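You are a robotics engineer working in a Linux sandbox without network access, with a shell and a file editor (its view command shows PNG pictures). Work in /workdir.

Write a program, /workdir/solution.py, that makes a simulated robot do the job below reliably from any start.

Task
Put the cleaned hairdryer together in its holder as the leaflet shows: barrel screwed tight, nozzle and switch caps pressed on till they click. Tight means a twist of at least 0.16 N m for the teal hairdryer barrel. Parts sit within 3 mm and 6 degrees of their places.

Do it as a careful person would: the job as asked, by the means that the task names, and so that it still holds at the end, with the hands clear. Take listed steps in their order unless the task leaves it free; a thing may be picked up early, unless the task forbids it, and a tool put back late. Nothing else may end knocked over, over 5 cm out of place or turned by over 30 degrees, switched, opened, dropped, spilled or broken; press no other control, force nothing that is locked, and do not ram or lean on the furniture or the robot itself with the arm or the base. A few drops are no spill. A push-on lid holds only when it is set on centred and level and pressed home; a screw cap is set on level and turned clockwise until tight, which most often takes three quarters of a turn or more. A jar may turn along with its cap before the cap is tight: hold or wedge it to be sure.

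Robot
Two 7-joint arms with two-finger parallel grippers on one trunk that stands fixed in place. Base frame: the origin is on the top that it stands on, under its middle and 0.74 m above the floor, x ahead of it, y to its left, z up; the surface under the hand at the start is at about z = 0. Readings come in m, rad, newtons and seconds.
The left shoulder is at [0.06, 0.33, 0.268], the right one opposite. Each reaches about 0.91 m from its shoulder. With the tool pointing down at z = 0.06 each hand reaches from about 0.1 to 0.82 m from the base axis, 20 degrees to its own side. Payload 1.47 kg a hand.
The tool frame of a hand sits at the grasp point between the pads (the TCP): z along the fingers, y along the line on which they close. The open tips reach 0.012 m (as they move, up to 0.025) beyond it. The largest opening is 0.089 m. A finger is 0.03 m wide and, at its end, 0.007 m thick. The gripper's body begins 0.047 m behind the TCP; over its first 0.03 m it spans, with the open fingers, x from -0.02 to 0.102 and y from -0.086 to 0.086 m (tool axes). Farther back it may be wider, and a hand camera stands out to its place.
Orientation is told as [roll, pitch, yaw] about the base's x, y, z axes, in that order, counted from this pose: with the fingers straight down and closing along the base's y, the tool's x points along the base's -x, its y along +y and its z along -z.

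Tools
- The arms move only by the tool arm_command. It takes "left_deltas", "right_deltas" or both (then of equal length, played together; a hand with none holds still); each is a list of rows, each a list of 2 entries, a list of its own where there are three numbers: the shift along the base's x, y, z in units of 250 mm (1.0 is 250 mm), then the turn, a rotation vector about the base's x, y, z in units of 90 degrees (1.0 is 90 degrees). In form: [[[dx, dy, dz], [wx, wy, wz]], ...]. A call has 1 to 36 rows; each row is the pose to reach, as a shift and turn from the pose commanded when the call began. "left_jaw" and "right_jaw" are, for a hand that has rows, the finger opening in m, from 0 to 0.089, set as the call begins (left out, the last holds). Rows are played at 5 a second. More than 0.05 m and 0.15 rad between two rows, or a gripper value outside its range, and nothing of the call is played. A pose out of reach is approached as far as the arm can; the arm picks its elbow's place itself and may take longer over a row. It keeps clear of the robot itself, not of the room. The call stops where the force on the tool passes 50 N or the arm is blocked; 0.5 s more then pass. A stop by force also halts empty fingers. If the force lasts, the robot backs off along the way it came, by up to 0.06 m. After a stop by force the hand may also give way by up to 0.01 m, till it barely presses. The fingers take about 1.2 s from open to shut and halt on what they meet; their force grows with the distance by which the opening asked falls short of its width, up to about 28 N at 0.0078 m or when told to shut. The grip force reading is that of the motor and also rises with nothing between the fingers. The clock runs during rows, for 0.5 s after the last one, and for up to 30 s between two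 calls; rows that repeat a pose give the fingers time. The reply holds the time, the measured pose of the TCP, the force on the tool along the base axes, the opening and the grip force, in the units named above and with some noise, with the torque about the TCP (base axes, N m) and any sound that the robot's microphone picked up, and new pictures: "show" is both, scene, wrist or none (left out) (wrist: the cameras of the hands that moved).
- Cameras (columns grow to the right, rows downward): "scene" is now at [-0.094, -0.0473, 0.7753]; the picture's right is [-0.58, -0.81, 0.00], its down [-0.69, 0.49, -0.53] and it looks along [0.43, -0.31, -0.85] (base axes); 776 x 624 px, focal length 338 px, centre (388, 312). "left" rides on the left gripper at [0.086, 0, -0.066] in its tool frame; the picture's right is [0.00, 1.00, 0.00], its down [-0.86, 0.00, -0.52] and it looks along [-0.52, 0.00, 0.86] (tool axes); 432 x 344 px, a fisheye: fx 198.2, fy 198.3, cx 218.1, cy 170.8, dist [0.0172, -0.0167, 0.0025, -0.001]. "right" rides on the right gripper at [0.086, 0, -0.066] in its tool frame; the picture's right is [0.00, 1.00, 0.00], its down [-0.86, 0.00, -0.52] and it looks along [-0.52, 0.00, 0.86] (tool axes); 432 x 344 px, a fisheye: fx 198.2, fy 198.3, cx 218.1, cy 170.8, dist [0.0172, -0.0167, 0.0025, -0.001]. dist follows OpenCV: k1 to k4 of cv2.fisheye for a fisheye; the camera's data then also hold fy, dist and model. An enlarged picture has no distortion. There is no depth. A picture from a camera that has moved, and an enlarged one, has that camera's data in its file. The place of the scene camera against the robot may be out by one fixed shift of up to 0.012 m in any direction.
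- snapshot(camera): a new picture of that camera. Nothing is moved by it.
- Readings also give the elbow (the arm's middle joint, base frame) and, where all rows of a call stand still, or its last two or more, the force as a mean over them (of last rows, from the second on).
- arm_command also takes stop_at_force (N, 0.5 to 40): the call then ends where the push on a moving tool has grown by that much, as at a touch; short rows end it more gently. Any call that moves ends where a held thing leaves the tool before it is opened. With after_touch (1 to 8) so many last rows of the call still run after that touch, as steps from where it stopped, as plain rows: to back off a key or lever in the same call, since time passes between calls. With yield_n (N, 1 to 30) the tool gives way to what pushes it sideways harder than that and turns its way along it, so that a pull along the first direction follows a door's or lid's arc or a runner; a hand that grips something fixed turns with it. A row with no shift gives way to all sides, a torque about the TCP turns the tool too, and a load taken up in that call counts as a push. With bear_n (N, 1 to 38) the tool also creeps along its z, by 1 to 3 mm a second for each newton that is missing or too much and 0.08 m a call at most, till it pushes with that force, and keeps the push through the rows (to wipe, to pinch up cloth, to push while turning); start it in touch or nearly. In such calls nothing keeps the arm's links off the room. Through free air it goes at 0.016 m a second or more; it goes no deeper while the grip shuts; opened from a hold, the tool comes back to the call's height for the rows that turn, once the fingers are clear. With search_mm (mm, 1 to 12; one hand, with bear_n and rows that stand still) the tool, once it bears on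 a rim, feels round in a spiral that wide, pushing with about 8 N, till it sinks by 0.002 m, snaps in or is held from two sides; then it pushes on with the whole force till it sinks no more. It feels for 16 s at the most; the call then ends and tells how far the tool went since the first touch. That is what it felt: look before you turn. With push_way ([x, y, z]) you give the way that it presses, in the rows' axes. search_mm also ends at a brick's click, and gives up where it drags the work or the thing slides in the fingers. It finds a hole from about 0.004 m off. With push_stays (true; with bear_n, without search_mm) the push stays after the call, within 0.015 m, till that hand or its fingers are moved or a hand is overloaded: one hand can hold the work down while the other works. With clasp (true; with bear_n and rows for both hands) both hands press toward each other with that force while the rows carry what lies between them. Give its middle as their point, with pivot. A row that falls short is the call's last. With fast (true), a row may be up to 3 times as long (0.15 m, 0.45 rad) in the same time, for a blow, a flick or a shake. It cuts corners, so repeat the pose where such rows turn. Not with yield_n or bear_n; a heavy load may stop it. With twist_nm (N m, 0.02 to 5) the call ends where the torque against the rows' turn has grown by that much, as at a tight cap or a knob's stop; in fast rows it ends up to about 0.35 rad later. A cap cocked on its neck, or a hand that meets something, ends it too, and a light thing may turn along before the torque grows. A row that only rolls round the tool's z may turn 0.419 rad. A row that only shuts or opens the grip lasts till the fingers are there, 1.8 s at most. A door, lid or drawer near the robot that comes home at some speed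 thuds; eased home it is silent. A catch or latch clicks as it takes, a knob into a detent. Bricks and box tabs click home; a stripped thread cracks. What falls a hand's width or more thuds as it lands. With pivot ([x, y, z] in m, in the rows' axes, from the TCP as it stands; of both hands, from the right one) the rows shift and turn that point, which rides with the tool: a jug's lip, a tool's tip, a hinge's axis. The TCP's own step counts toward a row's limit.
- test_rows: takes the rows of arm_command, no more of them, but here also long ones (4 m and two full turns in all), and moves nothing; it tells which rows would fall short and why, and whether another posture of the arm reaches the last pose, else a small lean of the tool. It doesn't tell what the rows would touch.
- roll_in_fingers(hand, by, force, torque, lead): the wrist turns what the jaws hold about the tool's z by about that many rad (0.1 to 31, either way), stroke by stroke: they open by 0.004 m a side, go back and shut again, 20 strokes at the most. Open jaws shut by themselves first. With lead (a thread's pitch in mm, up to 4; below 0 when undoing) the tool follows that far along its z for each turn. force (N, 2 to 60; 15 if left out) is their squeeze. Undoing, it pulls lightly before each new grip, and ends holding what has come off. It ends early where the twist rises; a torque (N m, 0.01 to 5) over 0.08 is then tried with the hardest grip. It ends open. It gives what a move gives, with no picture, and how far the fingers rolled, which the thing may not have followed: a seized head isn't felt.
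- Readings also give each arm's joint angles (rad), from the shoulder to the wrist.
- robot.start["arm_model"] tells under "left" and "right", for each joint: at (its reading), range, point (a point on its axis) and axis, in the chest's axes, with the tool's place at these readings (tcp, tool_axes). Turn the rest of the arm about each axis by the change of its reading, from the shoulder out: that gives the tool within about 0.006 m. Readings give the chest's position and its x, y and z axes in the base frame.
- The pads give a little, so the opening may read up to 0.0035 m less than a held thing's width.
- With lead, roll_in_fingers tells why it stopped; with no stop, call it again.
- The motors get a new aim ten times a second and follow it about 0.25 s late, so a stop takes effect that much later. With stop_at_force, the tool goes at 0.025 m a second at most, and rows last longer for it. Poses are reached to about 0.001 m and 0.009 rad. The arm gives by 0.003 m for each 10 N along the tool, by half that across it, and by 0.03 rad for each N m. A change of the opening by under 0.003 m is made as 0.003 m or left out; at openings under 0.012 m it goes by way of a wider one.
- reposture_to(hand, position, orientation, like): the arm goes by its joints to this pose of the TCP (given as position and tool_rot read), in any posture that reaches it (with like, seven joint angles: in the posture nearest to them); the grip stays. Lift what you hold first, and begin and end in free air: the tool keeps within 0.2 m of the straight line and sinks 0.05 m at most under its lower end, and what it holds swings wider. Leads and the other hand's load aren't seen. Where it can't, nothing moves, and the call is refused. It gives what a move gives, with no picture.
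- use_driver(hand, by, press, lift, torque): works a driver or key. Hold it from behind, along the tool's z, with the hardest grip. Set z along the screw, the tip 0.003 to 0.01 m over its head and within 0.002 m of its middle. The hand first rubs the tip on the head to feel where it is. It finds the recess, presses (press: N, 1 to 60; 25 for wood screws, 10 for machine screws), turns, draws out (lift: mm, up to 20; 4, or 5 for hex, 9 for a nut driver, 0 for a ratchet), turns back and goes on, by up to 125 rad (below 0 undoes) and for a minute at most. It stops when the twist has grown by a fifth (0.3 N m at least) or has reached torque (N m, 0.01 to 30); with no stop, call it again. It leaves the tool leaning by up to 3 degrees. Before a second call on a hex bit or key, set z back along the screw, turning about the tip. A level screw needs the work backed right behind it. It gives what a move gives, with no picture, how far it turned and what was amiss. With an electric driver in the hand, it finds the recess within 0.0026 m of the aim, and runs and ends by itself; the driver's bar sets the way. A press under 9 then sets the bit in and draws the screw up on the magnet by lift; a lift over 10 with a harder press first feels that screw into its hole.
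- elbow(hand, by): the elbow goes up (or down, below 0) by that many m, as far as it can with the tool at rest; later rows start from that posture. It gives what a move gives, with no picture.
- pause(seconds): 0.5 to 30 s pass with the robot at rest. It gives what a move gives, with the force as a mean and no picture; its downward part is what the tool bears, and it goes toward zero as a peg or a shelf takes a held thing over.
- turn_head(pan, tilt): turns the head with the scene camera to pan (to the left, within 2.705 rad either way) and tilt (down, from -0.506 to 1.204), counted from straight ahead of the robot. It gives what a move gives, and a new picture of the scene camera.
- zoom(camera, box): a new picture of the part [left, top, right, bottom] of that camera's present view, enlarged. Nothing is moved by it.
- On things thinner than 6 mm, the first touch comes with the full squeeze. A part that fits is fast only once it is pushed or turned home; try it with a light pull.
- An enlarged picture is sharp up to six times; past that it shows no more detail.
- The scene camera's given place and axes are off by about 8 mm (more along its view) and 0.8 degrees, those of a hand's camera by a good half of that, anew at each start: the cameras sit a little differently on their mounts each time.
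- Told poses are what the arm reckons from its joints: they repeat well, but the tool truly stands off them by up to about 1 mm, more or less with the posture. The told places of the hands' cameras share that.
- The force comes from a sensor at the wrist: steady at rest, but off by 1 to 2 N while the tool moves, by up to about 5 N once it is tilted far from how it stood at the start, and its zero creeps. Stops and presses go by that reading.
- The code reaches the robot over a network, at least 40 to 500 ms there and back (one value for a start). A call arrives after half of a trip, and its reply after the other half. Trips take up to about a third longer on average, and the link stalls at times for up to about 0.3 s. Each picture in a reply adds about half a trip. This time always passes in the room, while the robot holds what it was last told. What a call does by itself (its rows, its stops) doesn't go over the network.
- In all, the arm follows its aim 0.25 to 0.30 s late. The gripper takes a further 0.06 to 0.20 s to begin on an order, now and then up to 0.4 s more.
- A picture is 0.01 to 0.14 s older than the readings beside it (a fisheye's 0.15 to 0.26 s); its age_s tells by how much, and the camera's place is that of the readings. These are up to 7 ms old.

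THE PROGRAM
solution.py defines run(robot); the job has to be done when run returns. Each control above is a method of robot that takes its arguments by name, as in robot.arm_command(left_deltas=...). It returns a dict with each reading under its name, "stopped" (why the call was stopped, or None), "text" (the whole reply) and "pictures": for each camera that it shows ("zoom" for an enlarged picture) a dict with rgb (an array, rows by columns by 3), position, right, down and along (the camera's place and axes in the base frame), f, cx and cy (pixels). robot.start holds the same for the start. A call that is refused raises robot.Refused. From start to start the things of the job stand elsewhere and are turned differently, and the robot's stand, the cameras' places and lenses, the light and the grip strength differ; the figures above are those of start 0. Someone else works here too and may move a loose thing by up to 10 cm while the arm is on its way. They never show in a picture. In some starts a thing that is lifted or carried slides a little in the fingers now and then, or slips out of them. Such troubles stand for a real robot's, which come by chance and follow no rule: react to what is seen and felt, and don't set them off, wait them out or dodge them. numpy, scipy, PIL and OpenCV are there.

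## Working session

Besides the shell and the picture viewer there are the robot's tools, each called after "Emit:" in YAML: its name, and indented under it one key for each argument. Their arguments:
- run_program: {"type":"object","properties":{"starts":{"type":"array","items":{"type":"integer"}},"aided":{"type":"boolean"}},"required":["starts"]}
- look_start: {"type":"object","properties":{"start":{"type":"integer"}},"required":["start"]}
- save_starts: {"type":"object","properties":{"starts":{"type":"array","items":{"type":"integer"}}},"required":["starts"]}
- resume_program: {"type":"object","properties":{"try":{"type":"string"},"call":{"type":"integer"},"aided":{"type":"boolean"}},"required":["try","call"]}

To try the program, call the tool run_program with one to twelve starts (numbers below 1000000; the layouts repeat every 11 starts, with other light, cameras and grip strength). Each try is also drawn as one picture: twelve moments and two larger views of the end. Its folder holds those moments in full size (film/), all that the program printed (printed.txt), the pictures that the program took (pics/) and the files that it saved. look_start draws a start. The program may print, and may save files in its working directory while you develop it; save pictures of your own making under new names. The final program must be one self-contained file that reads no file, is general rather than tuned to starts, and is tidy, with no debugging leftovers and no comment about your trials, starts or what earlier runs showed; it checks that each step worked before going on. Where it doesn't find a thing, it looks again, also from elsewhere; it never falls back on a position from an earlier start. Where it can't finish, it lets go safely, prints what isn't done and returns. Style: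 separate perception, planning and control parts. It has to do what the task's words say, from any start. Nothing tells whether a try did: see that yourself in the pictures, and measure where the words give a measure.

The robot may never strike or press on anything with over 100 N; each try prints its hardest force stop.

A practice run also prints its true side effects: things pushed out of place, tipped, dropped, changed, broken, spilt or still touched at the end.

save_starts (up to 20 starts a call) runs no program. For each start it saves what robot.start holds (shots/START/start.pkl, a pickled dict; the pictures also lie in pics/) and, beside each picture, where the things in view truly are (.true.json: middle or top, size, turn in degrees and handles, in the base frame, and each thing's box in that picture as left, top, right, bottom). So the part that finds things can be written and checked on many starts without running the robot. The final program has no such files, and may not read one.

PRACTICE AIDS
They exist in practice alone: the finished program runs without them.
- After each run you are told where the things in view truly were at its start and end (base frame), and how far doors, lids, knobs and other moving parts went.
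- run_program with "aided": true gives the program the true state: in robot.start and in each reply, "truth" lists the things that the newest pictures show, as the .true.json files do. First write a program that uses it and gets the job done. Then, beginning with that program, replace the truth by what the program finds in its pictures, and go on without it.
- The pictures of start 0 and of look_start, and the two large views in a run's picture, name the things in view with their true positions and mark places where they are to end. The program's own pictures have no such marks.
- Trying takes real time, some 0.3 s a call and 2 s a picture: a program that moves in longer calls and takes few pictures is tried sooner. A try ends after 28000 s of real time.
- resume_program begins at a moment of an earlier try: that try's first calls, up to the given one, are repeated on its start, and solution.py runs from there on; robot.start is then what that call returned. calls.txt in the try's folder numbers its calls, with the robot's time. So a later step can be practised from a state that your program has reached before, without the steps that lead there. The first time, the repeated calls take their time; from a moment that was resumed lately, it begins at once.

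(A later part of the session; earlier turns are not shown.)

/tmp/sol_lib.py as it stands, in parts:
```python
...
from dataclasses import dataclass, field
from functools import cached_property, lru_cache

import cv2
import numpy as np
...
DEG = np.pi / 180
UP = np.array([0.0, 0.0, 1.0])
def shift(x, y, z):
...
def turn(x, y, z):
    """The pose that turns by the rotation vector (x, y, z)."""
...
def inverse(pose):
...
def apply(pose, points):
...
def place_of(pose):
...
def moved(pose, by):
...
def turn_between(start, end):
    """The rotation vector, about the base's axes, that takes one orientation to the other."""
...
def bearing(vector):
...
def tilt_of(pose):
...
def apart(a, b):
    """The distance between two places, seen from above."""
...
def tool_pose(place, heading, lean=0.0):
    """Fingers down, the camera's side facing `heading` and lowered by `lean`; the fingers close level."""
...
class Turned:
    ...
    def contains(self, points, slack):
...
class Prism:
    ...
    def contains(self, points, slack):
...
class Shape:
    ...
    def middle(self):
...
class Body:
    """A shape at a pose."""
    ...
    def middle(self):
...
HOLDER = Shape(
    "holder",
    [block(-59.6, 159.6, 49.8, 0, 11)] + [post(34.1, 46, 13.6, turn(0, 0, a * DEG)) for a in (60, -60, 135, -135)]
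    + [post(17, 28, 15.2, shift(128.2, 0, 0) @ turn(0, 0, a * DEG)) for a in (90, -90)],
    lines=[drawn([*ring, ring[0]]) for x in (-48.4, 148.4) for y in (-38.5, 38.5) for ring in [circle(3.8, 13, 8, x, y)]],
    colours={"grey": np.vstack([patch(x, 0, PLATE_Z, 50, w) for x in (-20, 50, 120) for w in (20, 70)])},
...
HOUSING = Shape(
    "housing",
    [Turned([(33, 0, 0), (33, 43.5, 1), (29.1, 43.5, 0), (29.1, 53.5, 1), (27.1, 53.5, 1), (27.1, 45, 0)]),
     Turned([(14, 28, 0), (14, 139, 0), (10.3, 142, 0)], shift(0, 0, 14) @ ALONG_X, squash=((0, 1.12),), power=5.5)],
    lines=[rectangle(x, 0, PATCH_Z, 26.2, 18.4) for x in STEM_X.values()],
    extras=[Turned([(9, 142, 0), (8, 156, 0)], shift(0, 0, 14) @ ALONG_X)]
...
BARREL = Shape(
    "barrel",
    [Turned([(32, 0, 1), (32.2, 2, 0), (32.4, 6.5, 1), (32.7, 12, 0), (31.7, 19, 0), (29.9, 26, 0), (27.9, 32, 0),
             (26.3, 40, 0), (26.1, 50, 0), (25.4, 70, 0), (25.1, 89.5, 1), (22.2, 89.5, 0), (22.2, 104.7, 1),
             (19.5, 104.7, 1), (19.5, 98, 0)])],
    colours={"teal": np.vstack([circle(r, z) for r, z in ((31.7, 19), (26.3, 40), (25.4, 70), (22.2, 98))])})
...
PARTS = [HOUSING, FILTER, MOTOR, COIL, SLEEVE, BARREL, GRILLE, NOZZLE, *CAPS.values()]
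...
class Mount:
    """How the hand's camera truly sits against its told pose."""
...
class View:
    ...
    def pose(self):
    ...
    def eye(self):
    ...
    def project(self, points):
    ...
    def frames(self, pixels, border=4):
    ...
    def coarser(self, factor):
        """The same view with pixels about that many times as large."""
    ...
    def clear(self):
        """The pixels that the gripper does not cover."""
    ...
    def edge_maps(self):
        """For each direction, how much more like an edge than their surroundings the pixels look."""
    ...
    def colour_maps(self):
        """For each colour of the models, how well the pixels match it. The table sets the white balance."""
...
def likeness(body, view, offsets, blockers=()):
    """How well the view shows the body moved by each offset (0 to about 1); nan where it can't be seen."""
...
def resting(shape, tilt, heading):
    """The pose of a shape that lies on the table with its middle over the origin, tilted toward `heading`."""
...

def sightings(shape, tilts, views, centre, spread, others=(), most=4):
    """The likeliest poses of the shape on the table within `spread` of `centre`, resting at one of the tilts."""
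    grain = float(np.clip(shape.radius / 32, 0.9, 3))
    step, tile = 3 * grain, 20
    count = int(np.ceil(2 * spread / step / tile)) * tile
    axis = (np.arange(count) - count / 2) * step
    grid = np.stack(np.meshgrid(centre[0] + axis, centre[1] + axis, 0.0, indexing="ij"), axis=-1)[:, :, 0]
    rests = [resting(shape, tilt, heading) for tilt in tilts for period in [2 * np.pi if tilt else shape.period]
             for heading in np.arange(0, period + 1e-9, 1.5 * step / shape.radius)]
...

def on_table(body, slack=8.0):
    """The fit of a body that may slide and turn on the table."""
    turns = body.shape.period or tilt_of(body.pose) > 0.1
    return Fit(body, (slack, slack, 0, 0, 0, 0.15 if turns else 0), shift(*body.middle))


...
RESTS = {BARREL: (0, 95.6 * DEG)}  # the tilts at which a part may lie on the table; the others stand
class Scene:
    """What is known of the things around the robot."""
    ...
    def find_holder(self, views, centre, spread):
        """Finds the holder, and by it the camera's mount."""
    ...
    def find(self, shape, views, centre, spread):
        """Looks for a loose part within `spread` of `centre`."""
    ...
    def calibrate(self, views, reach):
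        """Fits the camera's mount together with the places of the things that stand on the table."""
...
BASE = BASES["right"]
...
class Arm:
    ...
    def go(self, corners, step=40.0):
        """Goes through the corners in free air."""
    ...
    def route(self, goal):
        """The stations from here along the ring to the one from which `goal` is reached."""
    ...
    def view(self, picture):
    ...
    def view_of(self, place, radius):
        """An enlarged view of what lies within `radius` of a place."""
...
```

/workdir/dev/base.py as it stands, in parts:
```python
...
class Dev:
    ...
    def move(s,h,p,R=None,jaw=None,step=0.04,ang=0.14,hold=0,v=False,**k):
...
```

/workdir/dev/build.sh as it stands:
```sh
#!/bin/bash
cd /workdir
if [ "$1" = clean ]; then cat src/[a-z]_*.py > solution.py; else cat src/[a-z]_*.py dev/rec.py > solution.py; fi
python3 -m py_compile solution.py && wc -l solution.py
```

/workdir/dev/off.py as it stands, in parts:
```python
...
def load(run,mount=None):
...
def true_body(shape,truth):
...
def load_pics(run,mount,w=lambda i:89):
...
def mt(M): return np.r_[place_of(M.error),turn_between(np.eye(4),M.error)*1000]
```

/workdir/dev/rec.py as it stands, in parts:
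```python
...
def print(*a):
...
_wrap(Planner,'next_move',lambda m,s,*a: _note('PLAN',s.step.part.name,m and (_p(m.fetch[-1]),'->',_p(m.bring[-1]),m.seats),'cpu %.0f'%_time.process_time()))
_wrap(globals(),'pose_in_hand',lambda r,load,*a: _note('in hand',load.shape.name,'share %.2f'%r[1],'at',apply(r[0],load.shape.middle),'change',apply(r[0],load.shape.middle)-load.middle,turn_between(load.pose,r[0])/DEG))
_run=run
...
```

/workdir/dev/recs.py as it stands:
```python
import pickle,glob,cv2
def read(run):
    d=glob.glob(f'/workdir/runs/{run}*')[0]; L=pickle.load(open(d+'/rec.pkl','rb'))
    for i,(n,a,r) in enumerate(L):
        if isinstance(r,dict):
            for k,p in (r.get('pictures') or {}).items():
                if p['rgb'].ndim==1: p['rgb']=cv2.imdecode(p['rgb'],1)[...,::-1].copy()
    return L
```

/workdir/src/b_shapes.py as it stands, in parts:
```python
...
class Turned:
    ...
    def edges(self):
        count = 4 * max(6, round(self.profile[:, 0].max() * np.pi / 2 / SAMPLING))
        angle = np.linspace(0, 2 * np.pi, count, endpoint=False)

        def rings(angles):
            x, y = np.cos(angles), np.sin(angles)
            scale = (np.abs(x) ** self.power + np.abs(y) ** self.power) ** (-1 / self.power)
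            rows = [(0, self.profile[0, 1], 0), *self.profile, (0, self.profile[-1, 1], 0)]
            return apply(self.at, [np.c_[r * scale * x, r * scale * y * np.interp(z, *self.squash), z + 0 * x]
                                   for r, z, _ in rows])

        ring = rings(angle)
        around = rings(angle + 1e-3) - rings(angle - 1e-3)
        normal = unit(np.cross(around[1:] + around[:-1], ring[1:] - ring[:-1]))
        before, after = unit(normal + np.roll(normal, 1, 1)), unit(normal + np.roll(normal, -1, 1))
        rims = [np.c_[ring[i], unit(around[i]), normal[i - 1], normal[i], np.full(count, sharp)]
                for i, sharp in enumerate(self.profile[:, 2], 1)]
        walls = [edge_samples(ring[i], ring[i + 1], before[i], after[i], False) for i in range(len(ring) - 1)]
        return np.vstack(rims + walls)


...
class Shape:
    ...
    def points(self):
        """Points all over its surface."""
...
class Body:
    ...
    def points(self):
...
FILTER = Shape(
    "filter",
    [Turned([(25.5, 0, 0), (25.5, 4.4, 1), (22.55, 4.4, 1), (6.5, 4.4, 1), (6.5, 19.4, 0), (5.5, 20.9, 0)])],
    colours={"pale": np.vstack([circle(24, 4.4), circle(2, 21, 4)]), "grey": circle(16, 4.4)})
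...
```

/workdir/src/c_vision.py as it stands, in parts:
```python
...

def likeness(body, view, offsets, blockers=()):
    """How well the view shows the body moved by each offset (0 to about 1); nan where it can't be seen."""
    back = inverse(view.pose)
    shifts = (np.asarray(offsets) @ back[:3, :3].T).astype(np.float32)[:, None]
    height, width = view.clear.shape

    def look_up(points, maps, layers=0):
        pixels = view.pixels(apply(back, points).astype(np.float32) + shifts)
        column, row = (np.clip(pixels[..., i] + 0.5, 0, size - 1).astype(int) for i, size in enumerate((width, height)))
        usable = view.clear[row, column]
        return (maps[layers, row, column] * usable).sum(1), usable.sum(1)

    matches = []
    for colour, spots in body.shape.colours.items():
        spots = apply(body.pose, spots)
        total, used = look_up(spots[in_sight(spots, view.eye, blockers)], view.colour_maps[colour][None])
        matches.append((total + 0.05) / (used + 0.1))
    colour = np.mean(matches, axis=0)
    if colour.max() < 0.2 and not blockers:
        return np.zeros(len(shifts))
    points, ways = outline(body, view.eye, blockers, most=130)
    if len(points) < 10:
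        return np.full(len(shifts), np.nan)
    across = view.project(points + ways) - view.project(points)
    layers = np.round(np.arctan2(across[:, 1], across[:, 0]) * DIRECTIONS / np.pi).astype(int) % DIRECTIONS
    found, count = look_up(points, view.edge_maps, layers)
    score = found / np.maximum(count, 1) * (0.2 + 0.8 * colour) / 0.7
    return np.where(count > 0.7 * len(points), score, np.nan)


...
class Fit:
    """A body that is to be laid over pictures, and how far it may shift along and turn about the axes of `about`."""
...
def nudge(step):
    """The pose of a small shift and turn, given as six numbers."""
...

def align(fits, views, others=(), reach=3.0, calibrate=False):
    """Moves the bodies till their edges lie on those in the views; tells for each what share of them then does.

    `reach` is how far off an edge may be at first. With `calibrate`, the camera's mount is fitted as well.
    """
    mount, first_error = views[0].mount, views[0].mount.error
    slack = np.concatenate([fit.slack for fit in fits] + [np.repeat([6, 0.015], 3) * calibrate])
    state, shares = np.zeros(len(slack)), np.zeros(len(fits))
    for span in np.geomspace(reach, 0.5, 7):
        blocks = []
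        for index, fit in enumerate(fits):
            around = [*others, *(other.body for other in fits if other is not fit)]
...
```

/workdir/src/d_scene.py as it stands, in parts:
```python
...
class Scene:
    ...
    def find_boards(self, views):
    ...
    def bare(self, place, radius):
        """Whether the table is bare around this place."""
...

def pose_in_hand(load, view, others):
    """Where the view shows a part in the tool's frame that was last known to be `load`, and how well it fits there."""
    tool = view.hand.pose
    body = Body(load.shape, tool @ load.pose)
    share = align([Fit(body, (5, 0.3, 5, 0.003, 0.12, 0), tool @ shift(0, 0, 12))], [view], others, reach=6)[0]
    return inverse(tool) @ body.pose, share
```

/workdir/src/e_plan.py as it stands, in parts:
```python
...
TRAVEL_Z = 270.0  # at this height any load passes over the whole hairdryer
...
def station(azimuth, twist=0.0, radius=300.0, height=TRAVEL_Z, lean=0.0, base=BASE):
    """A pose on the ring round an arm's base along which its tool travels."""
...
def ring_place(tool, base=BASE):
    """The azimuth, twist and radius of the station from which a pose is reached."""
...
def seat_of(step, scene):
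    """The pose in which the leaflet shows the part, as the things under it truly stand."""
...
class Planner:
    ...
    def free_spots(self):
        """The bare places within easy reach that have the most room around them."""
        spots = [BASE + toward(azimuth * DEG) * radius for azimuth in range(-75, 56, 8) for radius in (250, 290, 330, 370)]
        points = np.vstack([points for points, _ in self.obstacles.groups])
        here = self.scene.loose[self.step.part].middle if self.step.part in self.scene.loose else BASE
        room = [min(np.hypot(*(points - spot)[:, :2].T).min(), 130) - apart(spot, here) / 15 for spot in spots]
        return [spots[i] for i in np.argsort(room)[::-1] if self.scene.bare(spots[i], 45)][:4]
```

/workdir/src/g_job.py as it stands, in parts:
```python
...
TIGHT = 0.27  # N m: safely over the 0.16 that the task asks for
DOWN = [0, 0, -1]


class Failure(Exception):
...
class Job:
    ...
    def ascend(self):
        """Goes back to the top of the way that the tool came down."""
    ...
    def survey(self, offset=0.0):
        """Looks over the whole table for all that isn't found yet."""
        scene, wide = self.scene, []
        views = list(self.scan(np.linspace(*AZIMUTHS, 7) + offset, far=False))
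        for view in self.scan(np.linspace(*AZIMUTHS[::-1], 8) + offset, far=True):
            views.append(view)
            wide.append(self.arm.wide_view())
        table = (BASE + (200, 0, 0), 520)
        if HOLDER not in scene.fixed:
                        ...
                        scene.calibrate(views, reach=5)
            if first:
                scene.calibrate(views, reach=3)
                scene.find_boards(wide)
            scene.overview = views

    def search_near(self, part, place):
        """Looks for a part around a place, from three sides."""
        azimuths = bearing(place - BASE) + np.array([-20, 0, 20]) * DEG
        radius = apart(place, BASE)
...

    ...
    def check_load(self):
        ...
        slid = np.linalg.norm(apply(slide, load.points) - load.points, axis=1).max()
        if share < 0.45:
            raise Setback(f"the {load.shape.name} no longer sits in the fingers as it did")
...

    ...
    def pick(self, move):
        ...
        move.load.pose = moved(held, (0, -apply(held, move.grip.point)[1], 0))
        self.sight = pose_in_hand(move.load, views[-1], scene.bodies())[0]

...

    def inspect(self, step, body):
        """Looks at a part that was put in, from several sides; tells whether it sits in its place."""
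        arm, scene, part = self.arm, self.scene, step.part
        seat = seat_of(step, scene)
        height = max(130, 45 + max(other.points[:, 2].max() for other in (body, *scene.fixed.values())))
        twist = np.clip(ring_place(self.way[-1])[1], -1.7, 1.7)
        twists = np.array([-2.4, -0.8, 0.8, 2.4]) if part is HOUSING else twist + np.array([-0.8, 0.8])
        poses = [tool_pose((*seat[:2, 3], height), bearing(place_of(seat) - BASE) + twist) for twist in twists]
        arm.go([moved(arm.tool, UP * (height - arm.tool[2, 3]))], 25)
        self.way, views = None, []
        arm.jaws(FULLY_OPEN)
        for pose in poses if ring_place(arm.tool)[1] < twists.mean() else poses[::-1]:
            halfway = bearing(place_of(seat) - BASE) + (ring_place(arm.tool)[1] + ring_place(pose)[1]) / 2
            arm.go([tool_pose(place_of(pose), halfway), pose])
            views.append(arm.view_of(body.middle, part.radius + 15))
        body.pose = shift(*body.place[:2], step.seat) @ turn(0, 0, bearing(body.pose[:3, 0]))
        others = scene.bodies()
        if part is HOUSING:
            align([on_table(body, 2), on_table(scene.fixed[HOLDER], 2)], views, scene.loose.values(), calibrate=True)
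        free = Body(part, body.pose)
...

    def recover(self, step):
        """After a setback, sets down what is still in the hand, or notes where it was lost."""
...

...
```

```bash
cd /workdir/dev && cat > t8.py <<'EOF'
from off import *
import sol_lib
S,M=pickle.load(open('/tmp/S.pkl','rb')); V=load_pics('018',M); Z=[v for i,v in V.items() if i<50 and v.fisheye is None]
lk=sol_lib.likeness
def spy(body,view,offsets,blockers=()):
    r=lk(body,view,offsets,blockers); P=body.middle+offsets; d=np.linalg.norm((P-(361,-338,0))[:,:2],axis=1)
    if d.min()<6 and abs(bearing(body.pose[:,2])/DEG-78)<6 and tilt_of(body.pose)>1: print(view.eye.round(),body.middle.round(),round(bearing(body.pose[:,2])/DEG),len(P),r[d<6])
    return r
sol_lib.likeness=spy
C=sightings(BARREL,RESTS[BARREL],Z,np.array((260,-330,0)),520,[])
EOF
python3 t8.py
```

```text
[ 338. -598.  334.] [ 341. -389.   29.] 73 179 [nan]
[ 338. -598.  334.] [ 341. -389.   29.] 81 179 [nan]
[ 431. -436.  333.] [ 346. -371.   29.] 73 117 [0.31 0.33 0.32 0.32]
[ 431. -436.  333.] [ 346. -371.   29.] 81 117 [0.38 0.41 0.41 0.42]
[ 437. -249.  334.] [ 344. -369.   29.] 73 118 [0.27 0.28 0.3  0.27]
[ 437. -249.  334.] [ 344. -369.   29.] 81 118 [0.27 0.29 0.35 0.32]
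[ 445. -357.  361.] [ 361. -367.   29.] 73 48 [0.13 0.31 0.22 0.33]
[ 445. -357.  361.] [ 361. -367.   29.] 81 48 [0.17 0.2  0.14 0.24]
```

```bash
cd /workdir && python3 - <<'EOF'
s=open('src/c_vision.py').read()
a=s.index('def sightings('); b=s.index('def on_table(')
s=s[:a]+'''def likely_poses(shape, tilts, views, centre, spread, grain):
    """Yields the poses of the shape on the table within `spread` of `centre` that the views suggest, the best first.

    The views are taken with pixels of the size `grain`, and the poses tried three of those apart.
    """
    step, tile = 3 * grain, 20
    axis = np.arange(-spread, spread + step, step)
    grid = np.stack(np.meshgrid(centre[0] + axis, centre[1] + axis, 0.0, indexing="ij"), axis=-1)[:, :, 0]
    rests = [resting(shape, tilt, heading) for tilt in tilts for period in [2 * np.pi if tilt else shape.period]
             for heading in np.arange(0, period + 1e-9, 1.5 * step / shape.radius)]
    total, seen = np.zeros((2, len(rests), len(axis), len(axis)), np.float32)
    for view in views:
        view = view.coarser(grain / view.grain(view.ground))
        tinted = np.max([view.colour_maps[colour] for colour in shape.colours], axis=0) > 0.5
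        busy = view.edge_maps.max(0) > 0.5
        size = int(min(shape.radius, 25) / grain) * 2 + 1
        likely = cv2.dilate(tinted.astype(np.uint8), np.ones((size // 2, size // 2), np.uint8))
        likely &= cv2.dilate(busy.astype(np.uint8), np.ones((size + 12, size + 12), np.uint8))
        pixels = view.project(grid + UP * shape.middle[2])
        framed = view.frames(pixels)
        column, row = np.moveaxis((pixels * framed[..., None]).astype(int), -1, 0)
        framed &= view.clear[row, column]
        worth = framed & (likely[row, column] > 0)
        scores = np.tile(np.where(framed, 0, np.nan).astype(np.float32), (len(rests), 1, 1))
        for i, j in np.unique(np.argwhere(worth) // tile, axis=0) * tile:
            cells = np.nonzero(worth[i:i + tile, j:j + tile])
            places = grid[i:i + tile, j:j + tile][cells]
            anchor = places.mean(0)
            for score, rest in zip(scores, rests):
                score[i:i + tile, j:j + tile][cells] = likeness(Body(shape, moved(rest, anchor)), view, places - anchor)
        seen += np.isfinite(scores)
        total += np.isfinite(scores) * maximum_filter(np.nan_to_num(scores), (1, 3, 3))
    merit = uniform_filter(total / (seen + 0.5), (1, 3, 3))
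    best, which = merit.max(0), merit.argmax(0)
    while best.max() > 0.15:
        cell = np.unravel_index(best.argmax(), best.shape)
        yield Body(shape, moved(rests[which[cell]], grid[cell]))
        best[np.linalg.norm(grid - grid[cell], axis=-1) < max(12, 0.5 * shape.radius)] = 0


def sightings(shape, tilts, views, centre, spread, others=(), most=4):
    """The likeliest poses of the shape that are clear of the other bodies: found coarsely, then each more finely."""
    grain = float(np.clip(shape.radius / 32, 0.9, 3))
    rough = (body for body in likely_poses(shape, tilts, views, centre, spread, grain)
             if not any(other.contains(body.points, -3 * grain).any() for other in others))
    return [next(likely_poses(shape, tilts, views, body.middle, 7 * grain, max(0.6 * grain, 0.9)), body)
            for body in islice(rough, most)]


'''+s[b:]
open('src/c_vision.py','w').write(s)
s=open('src/a_base.py').read()
s=s.replace("from functools import cached_property, lru_cache\n","from functools import cached_property, lru_cache\nfrom itertools import islice\n")
open('src/a_base.py','w').write(s)
EOF
cd dev; cat > t9.py <<'EOF'
from off import *
import sol_lib
def views(run,M):
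    if run=='018': return [v for i,v in load_pics('018',M).items() if i<50 and v.fisheye is None],load('017_start34')[2]
    L,V,truth=load(run,M); return [v for i,v in V.items() if v.fisheye is None and i<41],truth
for run in sys.argv[1:]:
    M=Mount(); Z,truth=views(run,M); t=time.time(); T=(BASE+(200,0,0),520)
    S=Scene(); S.find_holder(Z,*T); print(run,S.fixed[HOLDER].place,mt(M),'%.0fs'%(time.time()-t))
    for part in sorted(PARTS, key=lambda shape: shape not in (HOUSING, BARREL)):
        if S.find(part,Z,*T) and part in (HOUSING,BARREL): S.calibrate(Z,5); print('   ',mt(M),'%.0fs'%(time.time()-t))
    for k in range(3):
        S.calibrate(Z,3); print('   ',mt(M),S.fixed[HOLDER].place,'%.0fs'%(time.time()-t))
    print('   ',{p.name:(b.middle-true_body(p,truth).centre)[:2].round(1).tolist() for p,b in S.loose.items()})
    pickle.dump((S,M),open(f'/tmp/S_{run}.pkl','wb'))
EOF
(python3 t9.py 018 016 > /tmp/a.txt &  python3 t9.py 017_start26 017_start27 017_start34 > /tmp/b.txt; wait); cat /tmp/a.txt /tmp/b.txt
```

```text
018 [334.83 -88.53   0.  ] [-0.85 -0.84  2.33  4.08 -3.4   0.21] 22s
    [-0.94 -0.3   2.23  6.07 -3.15  0.13] 31s
    [-1.19  0.15  2.29  6.68 -2.18  0.91] 47s
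    [-1.6  -0.96  2.29  3.45 -1.44  0.92] [334.8  -88.59   0.  ] 75s
    [-1.64 -1.    2.3   3.35 -1.41  0.84] [334.77 -88.56   0.  ] 85s
    [-1.64 -0.98  2.3   3.39 -1.4   0.83] [334.77 -88.56   0.  ] 96s
    {'housing': [-0.7, 1.6], 'barrel': [0.9, 1.0], 'filter': [-1.1, 1.2], 'motor': [-1.2, 0.6], 'coil': [-0.6, 3.1], 'sleeve': [0.5, 1.6], 'grille': [-0.0, 2.8], 'nozzle': [1.3, 0.7], 'red cap': [-1.2, 1.6], 'blue cap': [-1.9, 2.4]}
016 [ 285.38 -439.94    0.  ] [ -5.97  -5.88   9.3  -10.84  13.81   3.67] 21s
    [ 1.34 -4.02 12.05 -1.79 -3.84  0.6 ] 31s
    [ 1.71 -3.86 12.09 -1.43 -4.5   1.1 ] 42s
    [ 1.36 -3.87 11.9  -0.98 -3.76  1.08] [ 284.83 -441.26    0.  ] 70s
    [ 1.34 -3.88 11.89 -1.   -3.75  1.03] [ 284.84 -441.25    0.  ] 80s
    [ 1.34 -3.89 11.88 -1.02 -3.75  1.01] [ 284.85 -441.25    0.  ] 90s
    {'housing': [-1.2, -1.7], 'barrel': [-1.7, -1.2], 'filter': [-0.8, -0.5], 'motor': [0.8, -0.6], 'coil': [0.3, -1.0], 'sleeve': [-1.0, -1.1], 'grille': [0.4, -0.3], 'nozzle': [-0.5, -1.4], 'red cap': [0.5, 0.1], 'blue cap': [0.0, -1.0]}
017_start26 [ 335.33 -290.02    0.  ] [-0.85  5.5   0.9   0.22  2.03 -4.4 ] 20s
    [-1.33  6.43  0.51  3.22  2.95 -4.62] 31s
    [-1.56  6.26  0.69  2.59  3.21 -4.85] 44s
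    [-1.34  5.59  0.62  1.29  2.84 -4.69] [ 335.6  -289.83    0.  ] 78s
    [-1.33  5.56  0.61  1.24  2.83 -4.66] [ 335.61 -289.84    0.  ] 88s
    [-1.33  5.55  0.6   1.22  2.82 -4.64] [ 335.62 -289.84    0.  ] 98s
    {'housing': [0.8, 0.5], 'barrel': [0.7, 0.8], 'filter': [0.7, 0.4], 'motor': [0.0, 1.0], 'coil': [1.1, 0.8], 'sleeve': [1.2, -0.1], 'grille': [0.3, -0.1], 'nozzle': [0.5, 0.0], 'red cap': [0.7, 1.2], 'blue cap': [1.1, 0.9]}
017_start27 [ 334.87 -290.4     0.  ] [ 1.24 -1.94 -3.59 -9.21  2.68 -5.36] 19s
    [ 0.88 -1.42 -4.31 -6.47  3.06 -5.82] 28s
    [ 0.24 -0.53 -4.24 -4.58  4.22 -6.49] 43s
    [-0.15 -2.14 -4.17 -8.03  5.04 -6.25] [ 335.4  -289.79    0.  ] 72s
    [-0.18 -2.19 -4.19 -8.12  5.08 -6.32] [ 335.42 -289.77    0.  ] 82s
    [-0.19 -2.2  -4.19 -8.14  5.07 -6.33] [ 335.42 -289.75    0.  ] 91s
    {'housing': [-0.3, 0.5], 'barrel': [1.5, 0.1], 'filter': [1.0, 1.9], 'motor': [0.3, 0.5], 'coil': [-0.2, 0.5], 'sleeve': [0.8, 0.4], 'grille': [0.2, 0.5], 'nozzle': [2.2, 0.3], 'red cap': [0.5, 0.5], 'blue cap': [1.0, -0.2]}
017_start34 [336.07 -90.07   0.  ] [ 0.68 -0.4  -4.4   8.05 -2.94 -6.01] 14s
    [ 0.55  0.17 -4.71  9.94 -2.84 -6.42] 20s
    [-0.01  0.66 -4.71 10.73 -1.45 -6.19] 32s
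    [-0.18 -0.38 -4.41  7.74 -1.14 -6.17] [335.81 -89.96   0.  ] 57s
    [-0.2  -0.38 -4.4   7.71 -1.11 -6.18] [335.8  -89.97   0.  ] 63s
    [-0.2  -0.38 -4.4   7.71 -1.12 -6.18] [335.8  -89.96   0.  ] 69s
    {'housing': [0.4, 1.1], 'barrel': [0.3, -0.3], 'filter': [0.8, 0.8], 'motor': [0.8, 0.8], 'coil': [1.0, 0.5], 'sleeve': [0.3, -0.2], 'grille': [1.0, 0.6], 'nozzle': [0.6, 0.3], 'red cap': [1.2, 0.3], 'blue cap': [0.8, 0.6]}
```

```bash
cd /workdir && python3 - <<'EOF'
def sub(f,a,b,n=1):
    s=open(f).read(); assert s.count(a)>=1,(f,a); open(f,'w').write(s.replace(a,b) if n==0 else s.replace(a,b,n))
sub('src/b_shapes.py',"for i in range(len(ring) - 1)]","for i in range(1, len(ring) - 2)]")
sub('src/c_vision.py',"def likeness(body, view, offsets, blockers=()):","def likeness(body, view, offsets, blockers=(), least=0.7):")
sub('src/c_vision.py',"(0 to about 1); nan where it can't be seen.\"\"\"\n    back","(0 to about 1); nan where under `least` of it is seen.\"\"\"\n    back")
sub('src/c_vision.py',"count > 0.7 * len(points)","count > least * len(points)")
sub('src/c_vision.py',"calibrate=False):","calibrate=0.0):")
sub('src/c_vision.py',"With `calibrate`, the camera's mount is fitted as well.","With `calibrate`, the camera's mount is fitted as well: 1 leaves it\n    as free as it is at the start.")
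s=open('src/d_scene.py').read()
s=s.replace("calibrate=True","calibrate=1")
a=s.index('def pose_in_hand')
s=s[:a]+'''def pose_in_hand(load, view, others, search=True):
    """Where the view shows a part in the tool's frame, and how well it fits there. It may have slid from `load`."""
    tool, shape = view.hand.pose, load.shape
    pads = tool @ shift(0, 0, 12)
    guesses = []
    if search:
        small = view.coarser(0.7 / view.grain(place_of(pads)))
        slides = np.array([(x, 0, z) for x in np.arange(-12, 13, 1.5) for z in np.arange(-6, 22, 1.5)]) @ tool[:3, :3].T
        for pitch in np.arange(-4, 5) * min(0.1, 3 / shape.radius):
            body = Body(shape, pads @ turn(0, pitch, 0) @ inverse(pads) @ tool @ load.pose)
            scores = np.nan_to_num(likeness(body, small, slides, [body, view.hand], least=0.2))
            guesses.append((scores.max(), Body(shape, moved(body.pose, slides[scores.argmax()]))))
    bodies = [Body(shape, tool @ load.pose)] + [body for _, body in sorted(guesses, key=lambda guess: -guess[0])[:3]]
    shares = [align([Fit(body, (4, 0.3, 4, 0.003, 0.08, 0), pads)], [view], others, reach=2.5)[0] for body in bodies]
    best = np.argmax(np.array(shares) + np.eye(len(shares))[0] * 0.05)
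    return inverse(tool) @ bodies[best].pose, shares[best]


'''
open('src/d_scene.py','w').write(s)
sub('src/e_plan.py',"min(np.hypot(*(points - spot)[:, :2].T).min(), 130) - apart(spot, here) / 15 for spot in spots]","min(np.hypot(*(points - spot)[:, :2].T).min(), 110) - (apart(spot, here) + apart(spot, holder)) / 15\n                for spot in spots]")
sub('src/e_plan.py',"        here = self.scene.loose[self.step.part].middle if self.step.part in self.scene.loose else BASE\n","        holder = self.scene.fixed[HOLDER].middle\n        here = self.scene.loose[self.step.part].middle if self.step.part in self.scene.loose else holder\n")
sub('src/e_plan.py',"self.scene.bare(spots[i], 45)","self.scene.bare(spots[i], 70)")
sub('src/g_job.py',"pose_in_hand(move.load, views[-1], scene.bodies())[0]","pose_in_hand(move.load, views[-1], scene.bodies(), search=False)[0]")
s=open('src/g_job.py').read()
a=s.index('    def inspect('); b=s.index('    def recover(')
s=s[:a]+'''    def inspect(self, step, body):
        """Looks at a part that was put in, from several sides; tells whether it sits in its place."""
        arm, scene, part = self.arm, self.scene, step.part
        height = 40 + max(other.points[:, 2].max() for other in (body, *scene.fixed.values()))
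        twist = np.clip(ring_place(self.way[-1])[1], -1.7, 1.7)
        views = self.look_around(body, height, ALL_ROUND if part is HOUSING else twist + np.array([-0.8, 0.8]))
        body.pose = shift(*body.place[:2], step.seat) @ turn(0, 0, bearing(body.pose[:3, 0]))
        others = scene.bodies()
        if part is HOUSING:
            align([on_table(body, 2), on_table(scene.fixed[HOLDER], 2)], views, scene.loose.values(), calibrate=0.15)
        free = Body(part, body.pose)
        share = align([Fit(free, (3, 3, 5, 0.04, 0.04, 0.08 * bool(part.period)))], views, others, reach=4)[0]
        align([on_table(body, 2)], views, others)
        seat = seat_of(step, scene)
        off = np.linalg.norm(free.middle - apply(seat, part.middle))
        print(f"The {part.name} sits {off:.1f} mm and {tilt_of(free.pose) / DEG:.1f} degrees off its place.", share, free.place - place_of(seat), body.place - place_of(seat))
        scene.fixed[part] = body

'''+s[b:]
s=s.replace('''    def search_near(''','''    def look_around(self, body, height, twists):
        """Views of a body from straight above its foot, with the wrist at each of the twists."""
        arm, place, views = self.arm, np.append(body.place[:2], height), []
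        azimuth = bearing(place - BASE)
        arm.go([moved(arm.tool, UP * (height - arm.tool[2, 3]))], 20)
        self.way = [None, tool_pose((*place[:2], TRAVEL_Z), azimuth), arm.tool, arm.tool]
        for twist in twists if ring_place(arm.tool)[1] < np.mean(twists) else twists[::-1]:
            arm.go([tool_pose(place, azimuth + angle) for angle in np.linspace(ring_place(arm.tool)[1], twist, 3)[1:]])
            views.append(arm.view_of(body.middle, body.shape.radius + 15))
        return views

    def calibrate(self):
        """Measures the camera's mount by turning it round over the holder."""
        holder = self.scene.fixed[HOLDER]
        self.ascend()
        self.arm.go(self.arm.route(station(bearing(holder.place - BASE))) + [tool_pose((*holder.place[:2], TRAVEL_Z), bearing(holder.place - BASE))])
        self.scene.calibrate(self.scene.overview + self.look_around(holder, 140, ALL_ROUND), reach=4)

    def search_near(''')
s=s.replace('''            if first:
                scene.calibrate(views, reach=3)
                scene.find_boards(wide)
            scene.overview = views
''','''            scene.overview = views
            if first:
                self.calibrate()
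                scene.find_boards(wide)
''')
s=s.replace("DOWN = [0, 0, -1]\n","DOWN = [0, 0, -1]\nALL_ROUND = np.array([-2.4, -0.8, 0.8, 2.4])\n")
s=s.replace("if share < 0.45:","if share < 0.35:")
open('src/g_job.py','w').write(s)
EOF
cd dev; cat > t10.py <<'EOF'
from off import *
M=Mount(); M.error=nudge(np.array([0.21,-1.75,2.86,-0.79e-3,-2.79e-3,5.82e-3])); V=load_pics('018',M,lambda i:13)
load=Body(FILTER,shift(0.3,0,35.3)@turn(np.pi,0,0))
for i in (171,177,183,190,196,203,210,216):
    t=time.time(); p,q=pose_in_hand(load,V[i],[]); print(i,round(q,2),place_of(p),turn_between(load.pose,p)/DEG,round(time.time()-t,1))
EOF
python3 t10.py; ./build.sh
```

```text
171 0.91 [ 0.52  0.04 35.06] [-0.01 -0.16 -0.  ] 0.3
177 0.91 [ 0.45 -0.01 42.4 ] [-0.01 -0.3   0.  ] 0.3
183 0.93 [ 0.3   0.02 42.54] [-0.   -0.76  0.  ] 0.3
190 0.93 [ 0.26  0.01 42.59] [ 0.   -0.87 -0.  ] 0.3
196 0.93 [ 0.19  0.01 42.68] [ 0.01 -0.92 -0.  ] 0.3
203 0.94 [ 0.24  0.01 42.62] [ 0.   -0.81 -0.  ] 0.3
210 0.92 [ 0.36  0.02 42.49] [-0.   -0.68  0.  ] 0.3
216 0.91 [ 0.3   0.01 42.57] [ 0.   -0.71 -0.  ] 0.3
1625 solution.py
```

Emit:
run_program:
  starts: [23,22,38]
  aided: true

```text
start 23: the program ran to its end; ended at 138 s after 65 calls; force stops 0; side effects: dryer housing is still touched; picture: runs/019_start23/film.png
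truly, at the start (base frame, m): teal hairdryer housing middle [0.184, -0.118, 0.027], turned 84.0 degrees; white lint filter middle [0.183, 0.034, 0.011], turned 46.0 degrees; hairdryer fan motor middle [0.09, 0.05, 0.033], turned -105.0 degrees; copper heater coil middle [0.428, 0.091, 0.034], turned -71.0 degrees; beige mica sleeve middle [0.442, -0.237, 0.046], turned -10.0 degrees; steel front grille middle [0.442, -0.04, 0.008], turned 113.0 degrees; teal hairdryer barrel middle [0.36, -0.339, 0.028], turned 168.0 degrees; black hairdryer nozzle middle [0.242, -0.401, 0.031], turned -59.0 degrees; red switch cap middle [0.274, 0.1, 0.007], turned -94.0 degrees; blue switch cap middle [0.321, 0.15, 0.007], turned 134.0 degrees; leaflet middle [0.586, -0.097, 0.133], turned -90.0 degrees; empty tissue box middle [0.71, -0.1, 0.441], turned 94.0 degrees; pink gift box lid flap middle [0.315, 0.223, 0.002], turned to 0.0 degrees (shut 90.0, open 0.0); pink gift box left lid wing middle [0.421, 0.321, 0.002], turned to 0.0 degrees (shut 90.0, open 0.0); pink gift box lid middle [0.315, 0.324, 0.002], turned to 0.0 degrees (shut 90.0, open 0.0)
truly, at the end (base frame, m): teal hairdryer housing middle [0.184, -0.118, 0.027], turned 84.0 degrees; white lint filter middle [0.183, 0.034, 0.011], turned 46.0 degrees; hairdryer fan motor middle [0.09, 0.05, 0.033], turned -105.0 degrees; copper heater coil middle [0.428, 0.091, 0.034], turned -71.0 degrees; beige mica sleeve middle [0.442, -0.237, 0.046], turned -10.0 degrees; steel front grille middle [0.442, -0.04, 0.008], turned 113.0 degrees; teal hairdryer barrel middle [0.36, -0.339, 0.028], turned 168.0 degrees; black hairdryer nozzle middle [0.242, -0.401, 0.031], turned -59.0 degrees; red switch cap middle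 [0.274, 0.1, 0.007], turned -94.0 degrees; blue switch cap middle [0.321, 0.15, 0.007], turned 134.0 degrees; pink gift box right side middle [0.199, 0.542, 0.002], turned to 0.0 degrees (shut 90.0, open 0.0); pink gift box right front ear middle [0.199, 0.654, 0.002], turned to -0.0 degrees (shut 90.0, open 0.0); pink gift box middle [0.315, 0.542, 0.002], turned -180.0 degrees; pink gift box right back ear middle [0.199, 0.431, 0.002], turned to 0.0 degrees (shut 90.0, open 0.0); pink gift box front wall middle [0.315, 0.653, 0.002], turned to -0.0 degrees (shut 90.0, open 0.0); pink gift box lid flap middle [0.315, 0.223, 0.002], turned to 0.0 degrees (shut 90.0, open 0.0)
truly, parts that move: pink gift box lid flap turns from 90 (shut) to 0 (open) degrees: 0 at the start, 0 to 0 on the way, 0 at the end; pink gift box left lid wing turns from 90 (shut) to 0 (open) degrees: 0 at the start, 0 to 0 on the way, 0 at the end; pink gift box lid turns from 90 (shut) to 0 (open) degrees: 0 at the start, 0 to 0 on the way, 0 at the end; pink gift box right back ear turns from 90 (shut) to 0 (open) degrees: 0 at the start, 0 to 0 on the way, 0 at the end; pink gift box front wall turns from 90 (shut) to 0 (open) degrees: -0 at the start, -0 to -0 on the way, -0 at the end; pink gift box back wall turns from 90 (shut) to 0 (open) degrees: -0 at the start, -0 to -0 on the way, -0 at the end; pink gift box right lid wing turns from 90 (shut) to 0 (open) degrees: 0 at the start, 0 to 0 on the way, 0 at the end; pink gift box left side turns from 90 (shut) to 0 (open) degrees: 0 at the start, 0 to 0 on the way, 0 at the end
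"solution.py", line 1572, in run
    job.run()
    ~~~~~~~^^
  File "solution.py", line 1562, in run
    self.do(step)
    ~~~~~~~^^^^^^
  File "solution.py", line 1537, in do
    self.pick(move)
    ~~~~~~~~~^^^^^^
  File "solution.py", line 1400, in pick
    self.sight = pose_in_hand(move.load, views[-1], scene.bodies(), search=False)[0]
                 ~~~~~~~~~~~~^^^^^^^^^^^^^^^^^^^^^^^^^^^^^^^^^^^^^^^^^^^^^^^^^^^^
  File "solution.py", line 1606, in g
    r=f(*a,**k); say(r,*a,**k); return r
                 ~~~^^^^^^^^^^
TypeError: <lambda>() got an unexpected keyword argument 'search'

cpu 32 s, calls 65

start 22: the program ran to its end; ended at 137 s after 66 calls; force stops 0; side effects: dryer housing is still touched; picture: runs/019_start22/film.png
truly, at the start (base frame, m): teal hairdryer housing middle [0.176, -0.325, 0.027], turned -98.0 degrees; white lint filter middle [0.18, -0.168, 0.011], turned 49.0 degrees; hairdryer fan motor middle [0.345, -0.118, 0.033], turned -163.0 degrees; copper heater coil middle [0.453, -0.355, 0.034], turned -171.0 degrees; beige mica sleeve middle [0.411, -0.547, 0.046], turned -21.0 degrees; steel front grille middle [0.427, -0.431, 0.008], turned 95.0 degrees; teal hairdryer barrel middle [0.274, -0.56, 0.028], turned -47.0 degrees; black hairdryer nozzle middle [0.142, -0.588, 0.031], turned 167.0 degrees; red switch cap middle [0.255, -0.193, 0.007], turned 127.0 degrees; blue switch cap middle [0.084, -0.427, 0.007], turned 148.0 degrees; pink gift box lid flap middle [0.315, 0.023, 0.002], turned to 0.0 degrees (shut 90.0, open 0.0); pink gift box left lid wing middle [0.421, 0.121, 0.002], turned to 0.0 degrees (shut 90.0, open 0.0); leaflet middle [0.592, -0.32, 0.133], turned -90.0 degrees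; pink gift box lid middle [0.315, 0.124, 0.002], turned to 0.0 degrees (shut 90.0, open 0.0); empty tissue box middle [0.71, -0.3, 0.441], turned 94.0 degrees; pink gift box left back ear middle [0.431, 0.231, 0.002], turned to 0.0 degrees (shut 90.0, open 0.0)
truly, at the end (base frame, m): teal hairdryer housing middle [0.176, -0.324, 0.027], turned -98.0 degrees; white lint filter middle [0.18, -0.168, 0.011], turned 49.0 degrees; hairdryer fan motor middle [0.345, -0.118, 0.033], turned -163.0 degrees; copper heater coil middle [0.453, -0.355, 0.034], turned -171.0 degrees; beige mica sleeve middle [0.411, -0.547, 0.046], turned -21.0 degrees; steel front grille middle [0.427, -0.431, 0.008], turned 95.0 degrees; teal hairdryer barrel middle [0.274, -0.56, 0.028], turned -47.0 degrees; black hairdryer nozzle middle [0.142, -0.588, 0.031], turned 167.0 degrees; red switch cap middle [0.255, -0.193, 0.007], turned 127.0 degrees; pink gift box lid flap middle [0.315, 0.023, 0.002], turned to 0.0 degrees (shut 90.0, open 0.0); pink gift box inner wall middle [0.315, 0.508, 0.002], turned to -0.0 degrees (shut 90.0, open 0.0); pink gift box wall top middle [0.315, 0.481, 0.002], turned to -0.0 degrees (shut 90.0, open 0.0); pink gift box front wall middle [0.315, 0.453, 0.002], turned to -0.0 degrees (shut 90.0, open 0.0); pink gift box right lid wing middle [0.209, 0.121, 0.002], turned to 0.0 degrees (shut 90.0, open 0.0); leaflet middle [0.592, -0.32, 0.133], turned -90.0 degrees; pink gift box right side middle [0.199, 0.342, 0.002], turned to 0.0 degrees (shut 90.0, open 0.0)
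truly, parts that move: pink gift box lid flap turns from 90 (shut) to 0 (open) degrees: 0 at the start, 0 to 0 on the way, 0 at the end; pink gift box left lid wing turns from 90 (shut) to 0 (open) degrees: 0 at the start, 0 to 0 on the way, 0 at the end; pink gift box lid turns from 90 (shut) to 0 (open) degrees: 0 at the start, 0 to 0 on the way, 0 at the end; pink gift box left back ear turns from 90 (shut) to 0 (open) degrees: 0 at the start, 0 to 0 on the way, 0 at the end; pink gift box inner wall turns from 90 (shut) to 0 (open) degrees: -0 at the start, -0 to -0 on the way, -0 at the end; pink gift box wall top turns from 90 (shut) to 0 (open) degrees: -0 at the start, -0 to -0 on the way, -0 at the end; pink gift box front wall turns from 90 (shut) to 0 (open) degrees: -0 at the start, -0 to -0 on the way, -0 at the end; pink gift box right side turns from 90 (shut) to 0 (open) degrees: 0 at the start, 0 to 0 on the way, 0 at the end
"solution.py", line 1572, in run
    job.run()
    ~~~~~~~^^
  File "solution.py", line 1562, in run
    self.do(step)
    ~~~~~~~^^^^^^
  File "solution.py", line 1537, in do
    self.pick(move)
    ~~~~~~~~~^^^^^^
  File "solution.py", line 1400, in pick
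    self.sight = pose_in_hand(move.load, views[-1], scene.bodies(), search=False)[0]
                 ~~~~~~~~~~~~^^^^^^^^^^^^^^^^^^^^^^^^^^^^^^^^^^^^^^^^^^^^^^^^^^^^
  File "solution.py", line 1606, in g
    r=f(*a,**k); say(r,*a,**k); return r
                 ~~~^^^^^^^^^^
TypeError: <lambda>() got an unexpected keyword argument 'search'

cpu 34 s, calls 66

start 38: the program ran to its end; ended at 169 s after 105 calls; force stops 0; side effects: dryer housing is still touched; picture: runs/019_start38/film.png
truly, at the start (base frame, m): teal hairdryer housing middle [0.193, -0.263, 0.027], turned 87.0 degrees; white lint filter middle [0.489, -0.045, 0.011], turned -92.0 degrees; hairdryer fan motor middle [0.296, -0.153, 0.033], turned 97.0 degrees; copper heater coil middle [0.232, -0.091, 0.034], turned -90.0 degrees; beige mica sleeve middle [0.429, -0.39, 0.046], turned -73.0 degrees; steel front grille middle [0.433, -0.315, 0.008], turned -33.0 degrees; teal hairdryer barrel middle [0.344, -0.574, 0.028], turned -179.0 degrees; black hairdryer nozzle middle [0.537, -0.601, 0.031], turned -36.0 degrees; red switch cap middle [0.367, -0.138, 0.007], turned 13.0 degrees; blue switch cap middle [0.189, -0.434, 0.007], turned 91.0 degrees; leaflet middle [0.592, -0.32, 0.133], turned -90.0 degrees; pink gift box lid flap middle [0.315, 0.023, 0.002], turned to 0.0 degrees (shut 90.0, open 0.0); pink gift box left lid wing middle [0.421, 0.121, 0.002], turned to 0.0 degrees (shut 90.0, open 0.0); empty tissue box middle [0.71, -0.3, 0.441], turned 94.0 degrees; pink gift box lid middle [0.315, 0.124, 0.002], turned to 0.0 degrees (shut 90.0, open 0.0); snake plant middle [0.7, -0.67, 0.575], turned 90.0 degrees
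truly, at the end (base frame, m): teal hairdryer housing middle [0.191, -0.263, 0.027], turned 87.0 degrees; white lint filter middle [0.489, -0.045, 0.011], turned -92.0 degrees; hairdryer fan motor middle [0.296, -0.153, 0.033], turned 97.0 degrees; copper heater coil middle [0.232, -0.091, 0.034], turned -90.0 degrees; beige mica sleeve middle [0.429, -0.39, 0.046], turned -73.0 degrees; steel front grille middle [0.433, -0.315, 0.008], turned -33.0 degrees; teal hairdryer barrel middle [0.344, -0.574, 0.028], turned -179.0 degrees; black hairdryer nozzle middle [0.537, -0.601, 0.031], turned -36.0 degrees; red switch cap middle [0.367, -0.138, 0.007], turned 13.0 degrees; blue switch cap middle [0.189, -0.434, 0.007], turned 91.0 degrees; pink gift box lid flap middle [0.315, 0.023, 0.002], turned to 0.0 degrees (shut 90.0, open 0.0); pink gift box inner wall middle [0.315, 0.508, 0.002], turned to -0.0 degrees (shut 90.0, open 0.0); pink gift box wall top middle [0.315, 0.481, 0.002], turned to -0.0 degrees (shut 90.0, open 0.0); pink gift box front wall middle [0.315, 0.453, 0.002], turned to -0.0 degrees (shut 90.0, open 0.0); pink gift box right lid wing middle [0.209, 0.121, 0.002], turned to 0.0 degrees (shut 90.0, open 0.0); leaflet middle [0.592, -0.32, 0.133], turned -90.0 degrees
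truly, parts that move: pink gift box lid flap turns from 90 (shut) to 0 (open) degrees: 0 at the start, 0 to 0 on the way, 0 at the end; pink gift box left lid wing turns from 90 (shut) to 0 (open) degrees: 0 at the start, 0 to 0 on the way, 0 at the end; pink gift box lid turns from 90 (shut) to 0 (open) degrees: 0 at the start, 0 to 0 on the way, 0 at the end; pink gift box right front ear turns from 90 (shut) to 0 (open) degrees: -0 at the start, -0 to -0 on the way, -0 at the end; pink gift box inner wall turns from 90 (shut) to 0 (open) degrees: -0 at the start, -0 to -0 on the way, -0 at the end; pink gift box wall top turns from 90 (shut) to 0 (open) degrees: -0 at the start, -0 to -0 on the way, -0 at the end; pink gift box front wall turns from 90 (shut) to 0 (open) degrees: -0 at the start, -0 to -0 on the way, -0 at the end; pink gift box right side turns from 90 (shut) to 0 (open) degrees: 0 at the start, 0 to 0 on the way, 0 at the end
"solution.py", line 1572, in run
    job.run()
    ~~~~~~~^^
  File "solution.py", line 1562, in run
    self.do(step)
    ~~~~~~~^^^^^^
  File "solution.py", line 1537, in do
    self.pick(move)
    ~~~~~~~~~^^^^^^
  File "solution.py", line 1400, in pick
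    self.sight = pose_in_hand(move.load, views[-1], scene.bodies(), search=False)[0]
                 ~~~~~~~~~~~~^^^^^^^^^^^^^^^^^^^^^^^^^^^^^^^^^^^^^^^^^^^^^^^^^^^^
  File "solution.py", line 1606, in g
    r=f(*a,**k); say(r,*a,**k); return r
                 ~~~^^^^^^^^^^
TypeError: <lambda>() got an unexpected keyword argument 'search'

cpu 34 s, calls 105
```

```bash
cd /workdir && sed -i 's/lambda r,load,\*a:/lambda r,load,*a,**k:/' dev/rec.py && dev/build.sh && for s in 23 22; do grep -v "^39 confirms" runs/019_start$s/dev.txt | cut -c1-220 | grep -v "^ \|Trace\|^$"; done;  grep -v "^39 confirms" runs/019_start38/dev.txt | cut -c1-200 | grep -v "^ \|Trace\|^$" | awk 'NR<9||NR>40'
```

```text
1625 solution.py
39 mount [1.44 4.91 3.07] [-3.93 -4.14 -2.13]
39 mount [1.33 5.41 3.05] [-2.74 -4.05 -2.3 ]
49 mount [0.2  4.13 3.21] [-6.81 -2.26 -3.28]
52 PLAN housing ('[ 183. -123.   30.] h84 l-0 tw25', '->', '[ 336. -145.   42.] h-90 l-0 tw-124', True) cpu 32
53   cmd {'right_jaw': 0.048} [336.9 -89.8 270. ] F [0.1, -0.1, -0.2] T [0.01, 0.02, -0.01] w 0.0484 q7 -0.272 []
55 overview [('housing', 0.55), ('barrel', 0.59), ('filter', 1.03), ('motor', 0.87), ('sleeve', nan)]
57 confirms housing [ 184.55 -117.85   26.75] tilt 0 merit 1.56 c 0.80
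61   cmd {'stop_at_force': 5} [ 184.1 -125.3   30.9] F [0.0, -0.2, 0.1] T [0.03, 0.01, 0.01] w 0.0484 q7 -0.867 []
64   cmd {'right_jaw': 0.0} [ 183.7 -124.7   30.3] F [0.3, 0.0, 0.0] T [-0.08, -0.01, 0.02] w 0.032 q7 -0.848 []
TypeError: <lambda>() got an unexpected keyword argument 'search'
39 mount [-0.29  0.27  3.99] [ 6.57  4.05 -0.44]
39 mount [-0.16  0.59  4.19] [ 7.11  3.7  -0.53]
49 mount [-0.57 -0.44  4.37] [ 4.32  4.27 -1.18]
52 PLAN housing ('[ 186. -263.   47.] h37 l25 tw5', '->', '[ 337. -288.   59.] h45 l25 tw27', True) cpu 34
53   cmd {'right_jaw': 0.082} [ 334.2 -291.3  270.4] F [-0.1, -0.1, 0.1] T [0.01, -0.02, -0.01] w 0.0821 q7 -0.234 []
55 overview [('housing', 0.69), ('barrel', 0.67), ('filter', 0.9), ('nozzle', 0.78), ('red cap', 0.79), ('blue cap', 0.55)]
57 confirms housing [ 175.72 -325.86   26.75] tilt 0 merit 1.77 c 0.87
61   cmd {'stop_at_force': 5} [ 186.4 -262.1   47.7] F [0.3, 0.1, 0.2] T [-0.02, 0.02, -0.01] w 0.0821 q7 -0.328 []
65   cmd {'right_jaw': 0.0} [ 186.9 -262.3   47.8] F [0.0, -0.4, 1.2] T [0.09, 0.09, 0.0] w 0.0657 q7 -0.328 []
TypeError: <lambda>() got an unexpected keyword argument 'search'
39 NOT FOUND housing
39 mount [ 7.69  4.94 -6.66] [-4.39  6.75 -7.91]
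49 mount [ 9.09  3.34 -6.93] [-8.11  4.4  -6.96]
88 confirms housing [ 192.8  -263.15   26.75] tilt 0 merit 1.66 c 0.75
90 PLAN housing ('[ 193. -265.   31.] h87 l25 tw36', '->', '[ 335. -351.   43.] h270 l25 tw-66', True) cpu 34
91   cmd {'right_jaw': 0.048} [  61.1 -659.5  270.4] F [0.1, -0.1, 0.0] T [0.04, 0.01, -0.01] w 0.048 q7 0.152 []
94 overview [('barrel', nan), ('motor', 0.79), ('coil', 0.51), ('blue cap', 0.3), ('housing', 0.48)]
96 confirms housing [ 192.5  -264.27   26.75] tilt 0 merit 1.78 c 0.89
```

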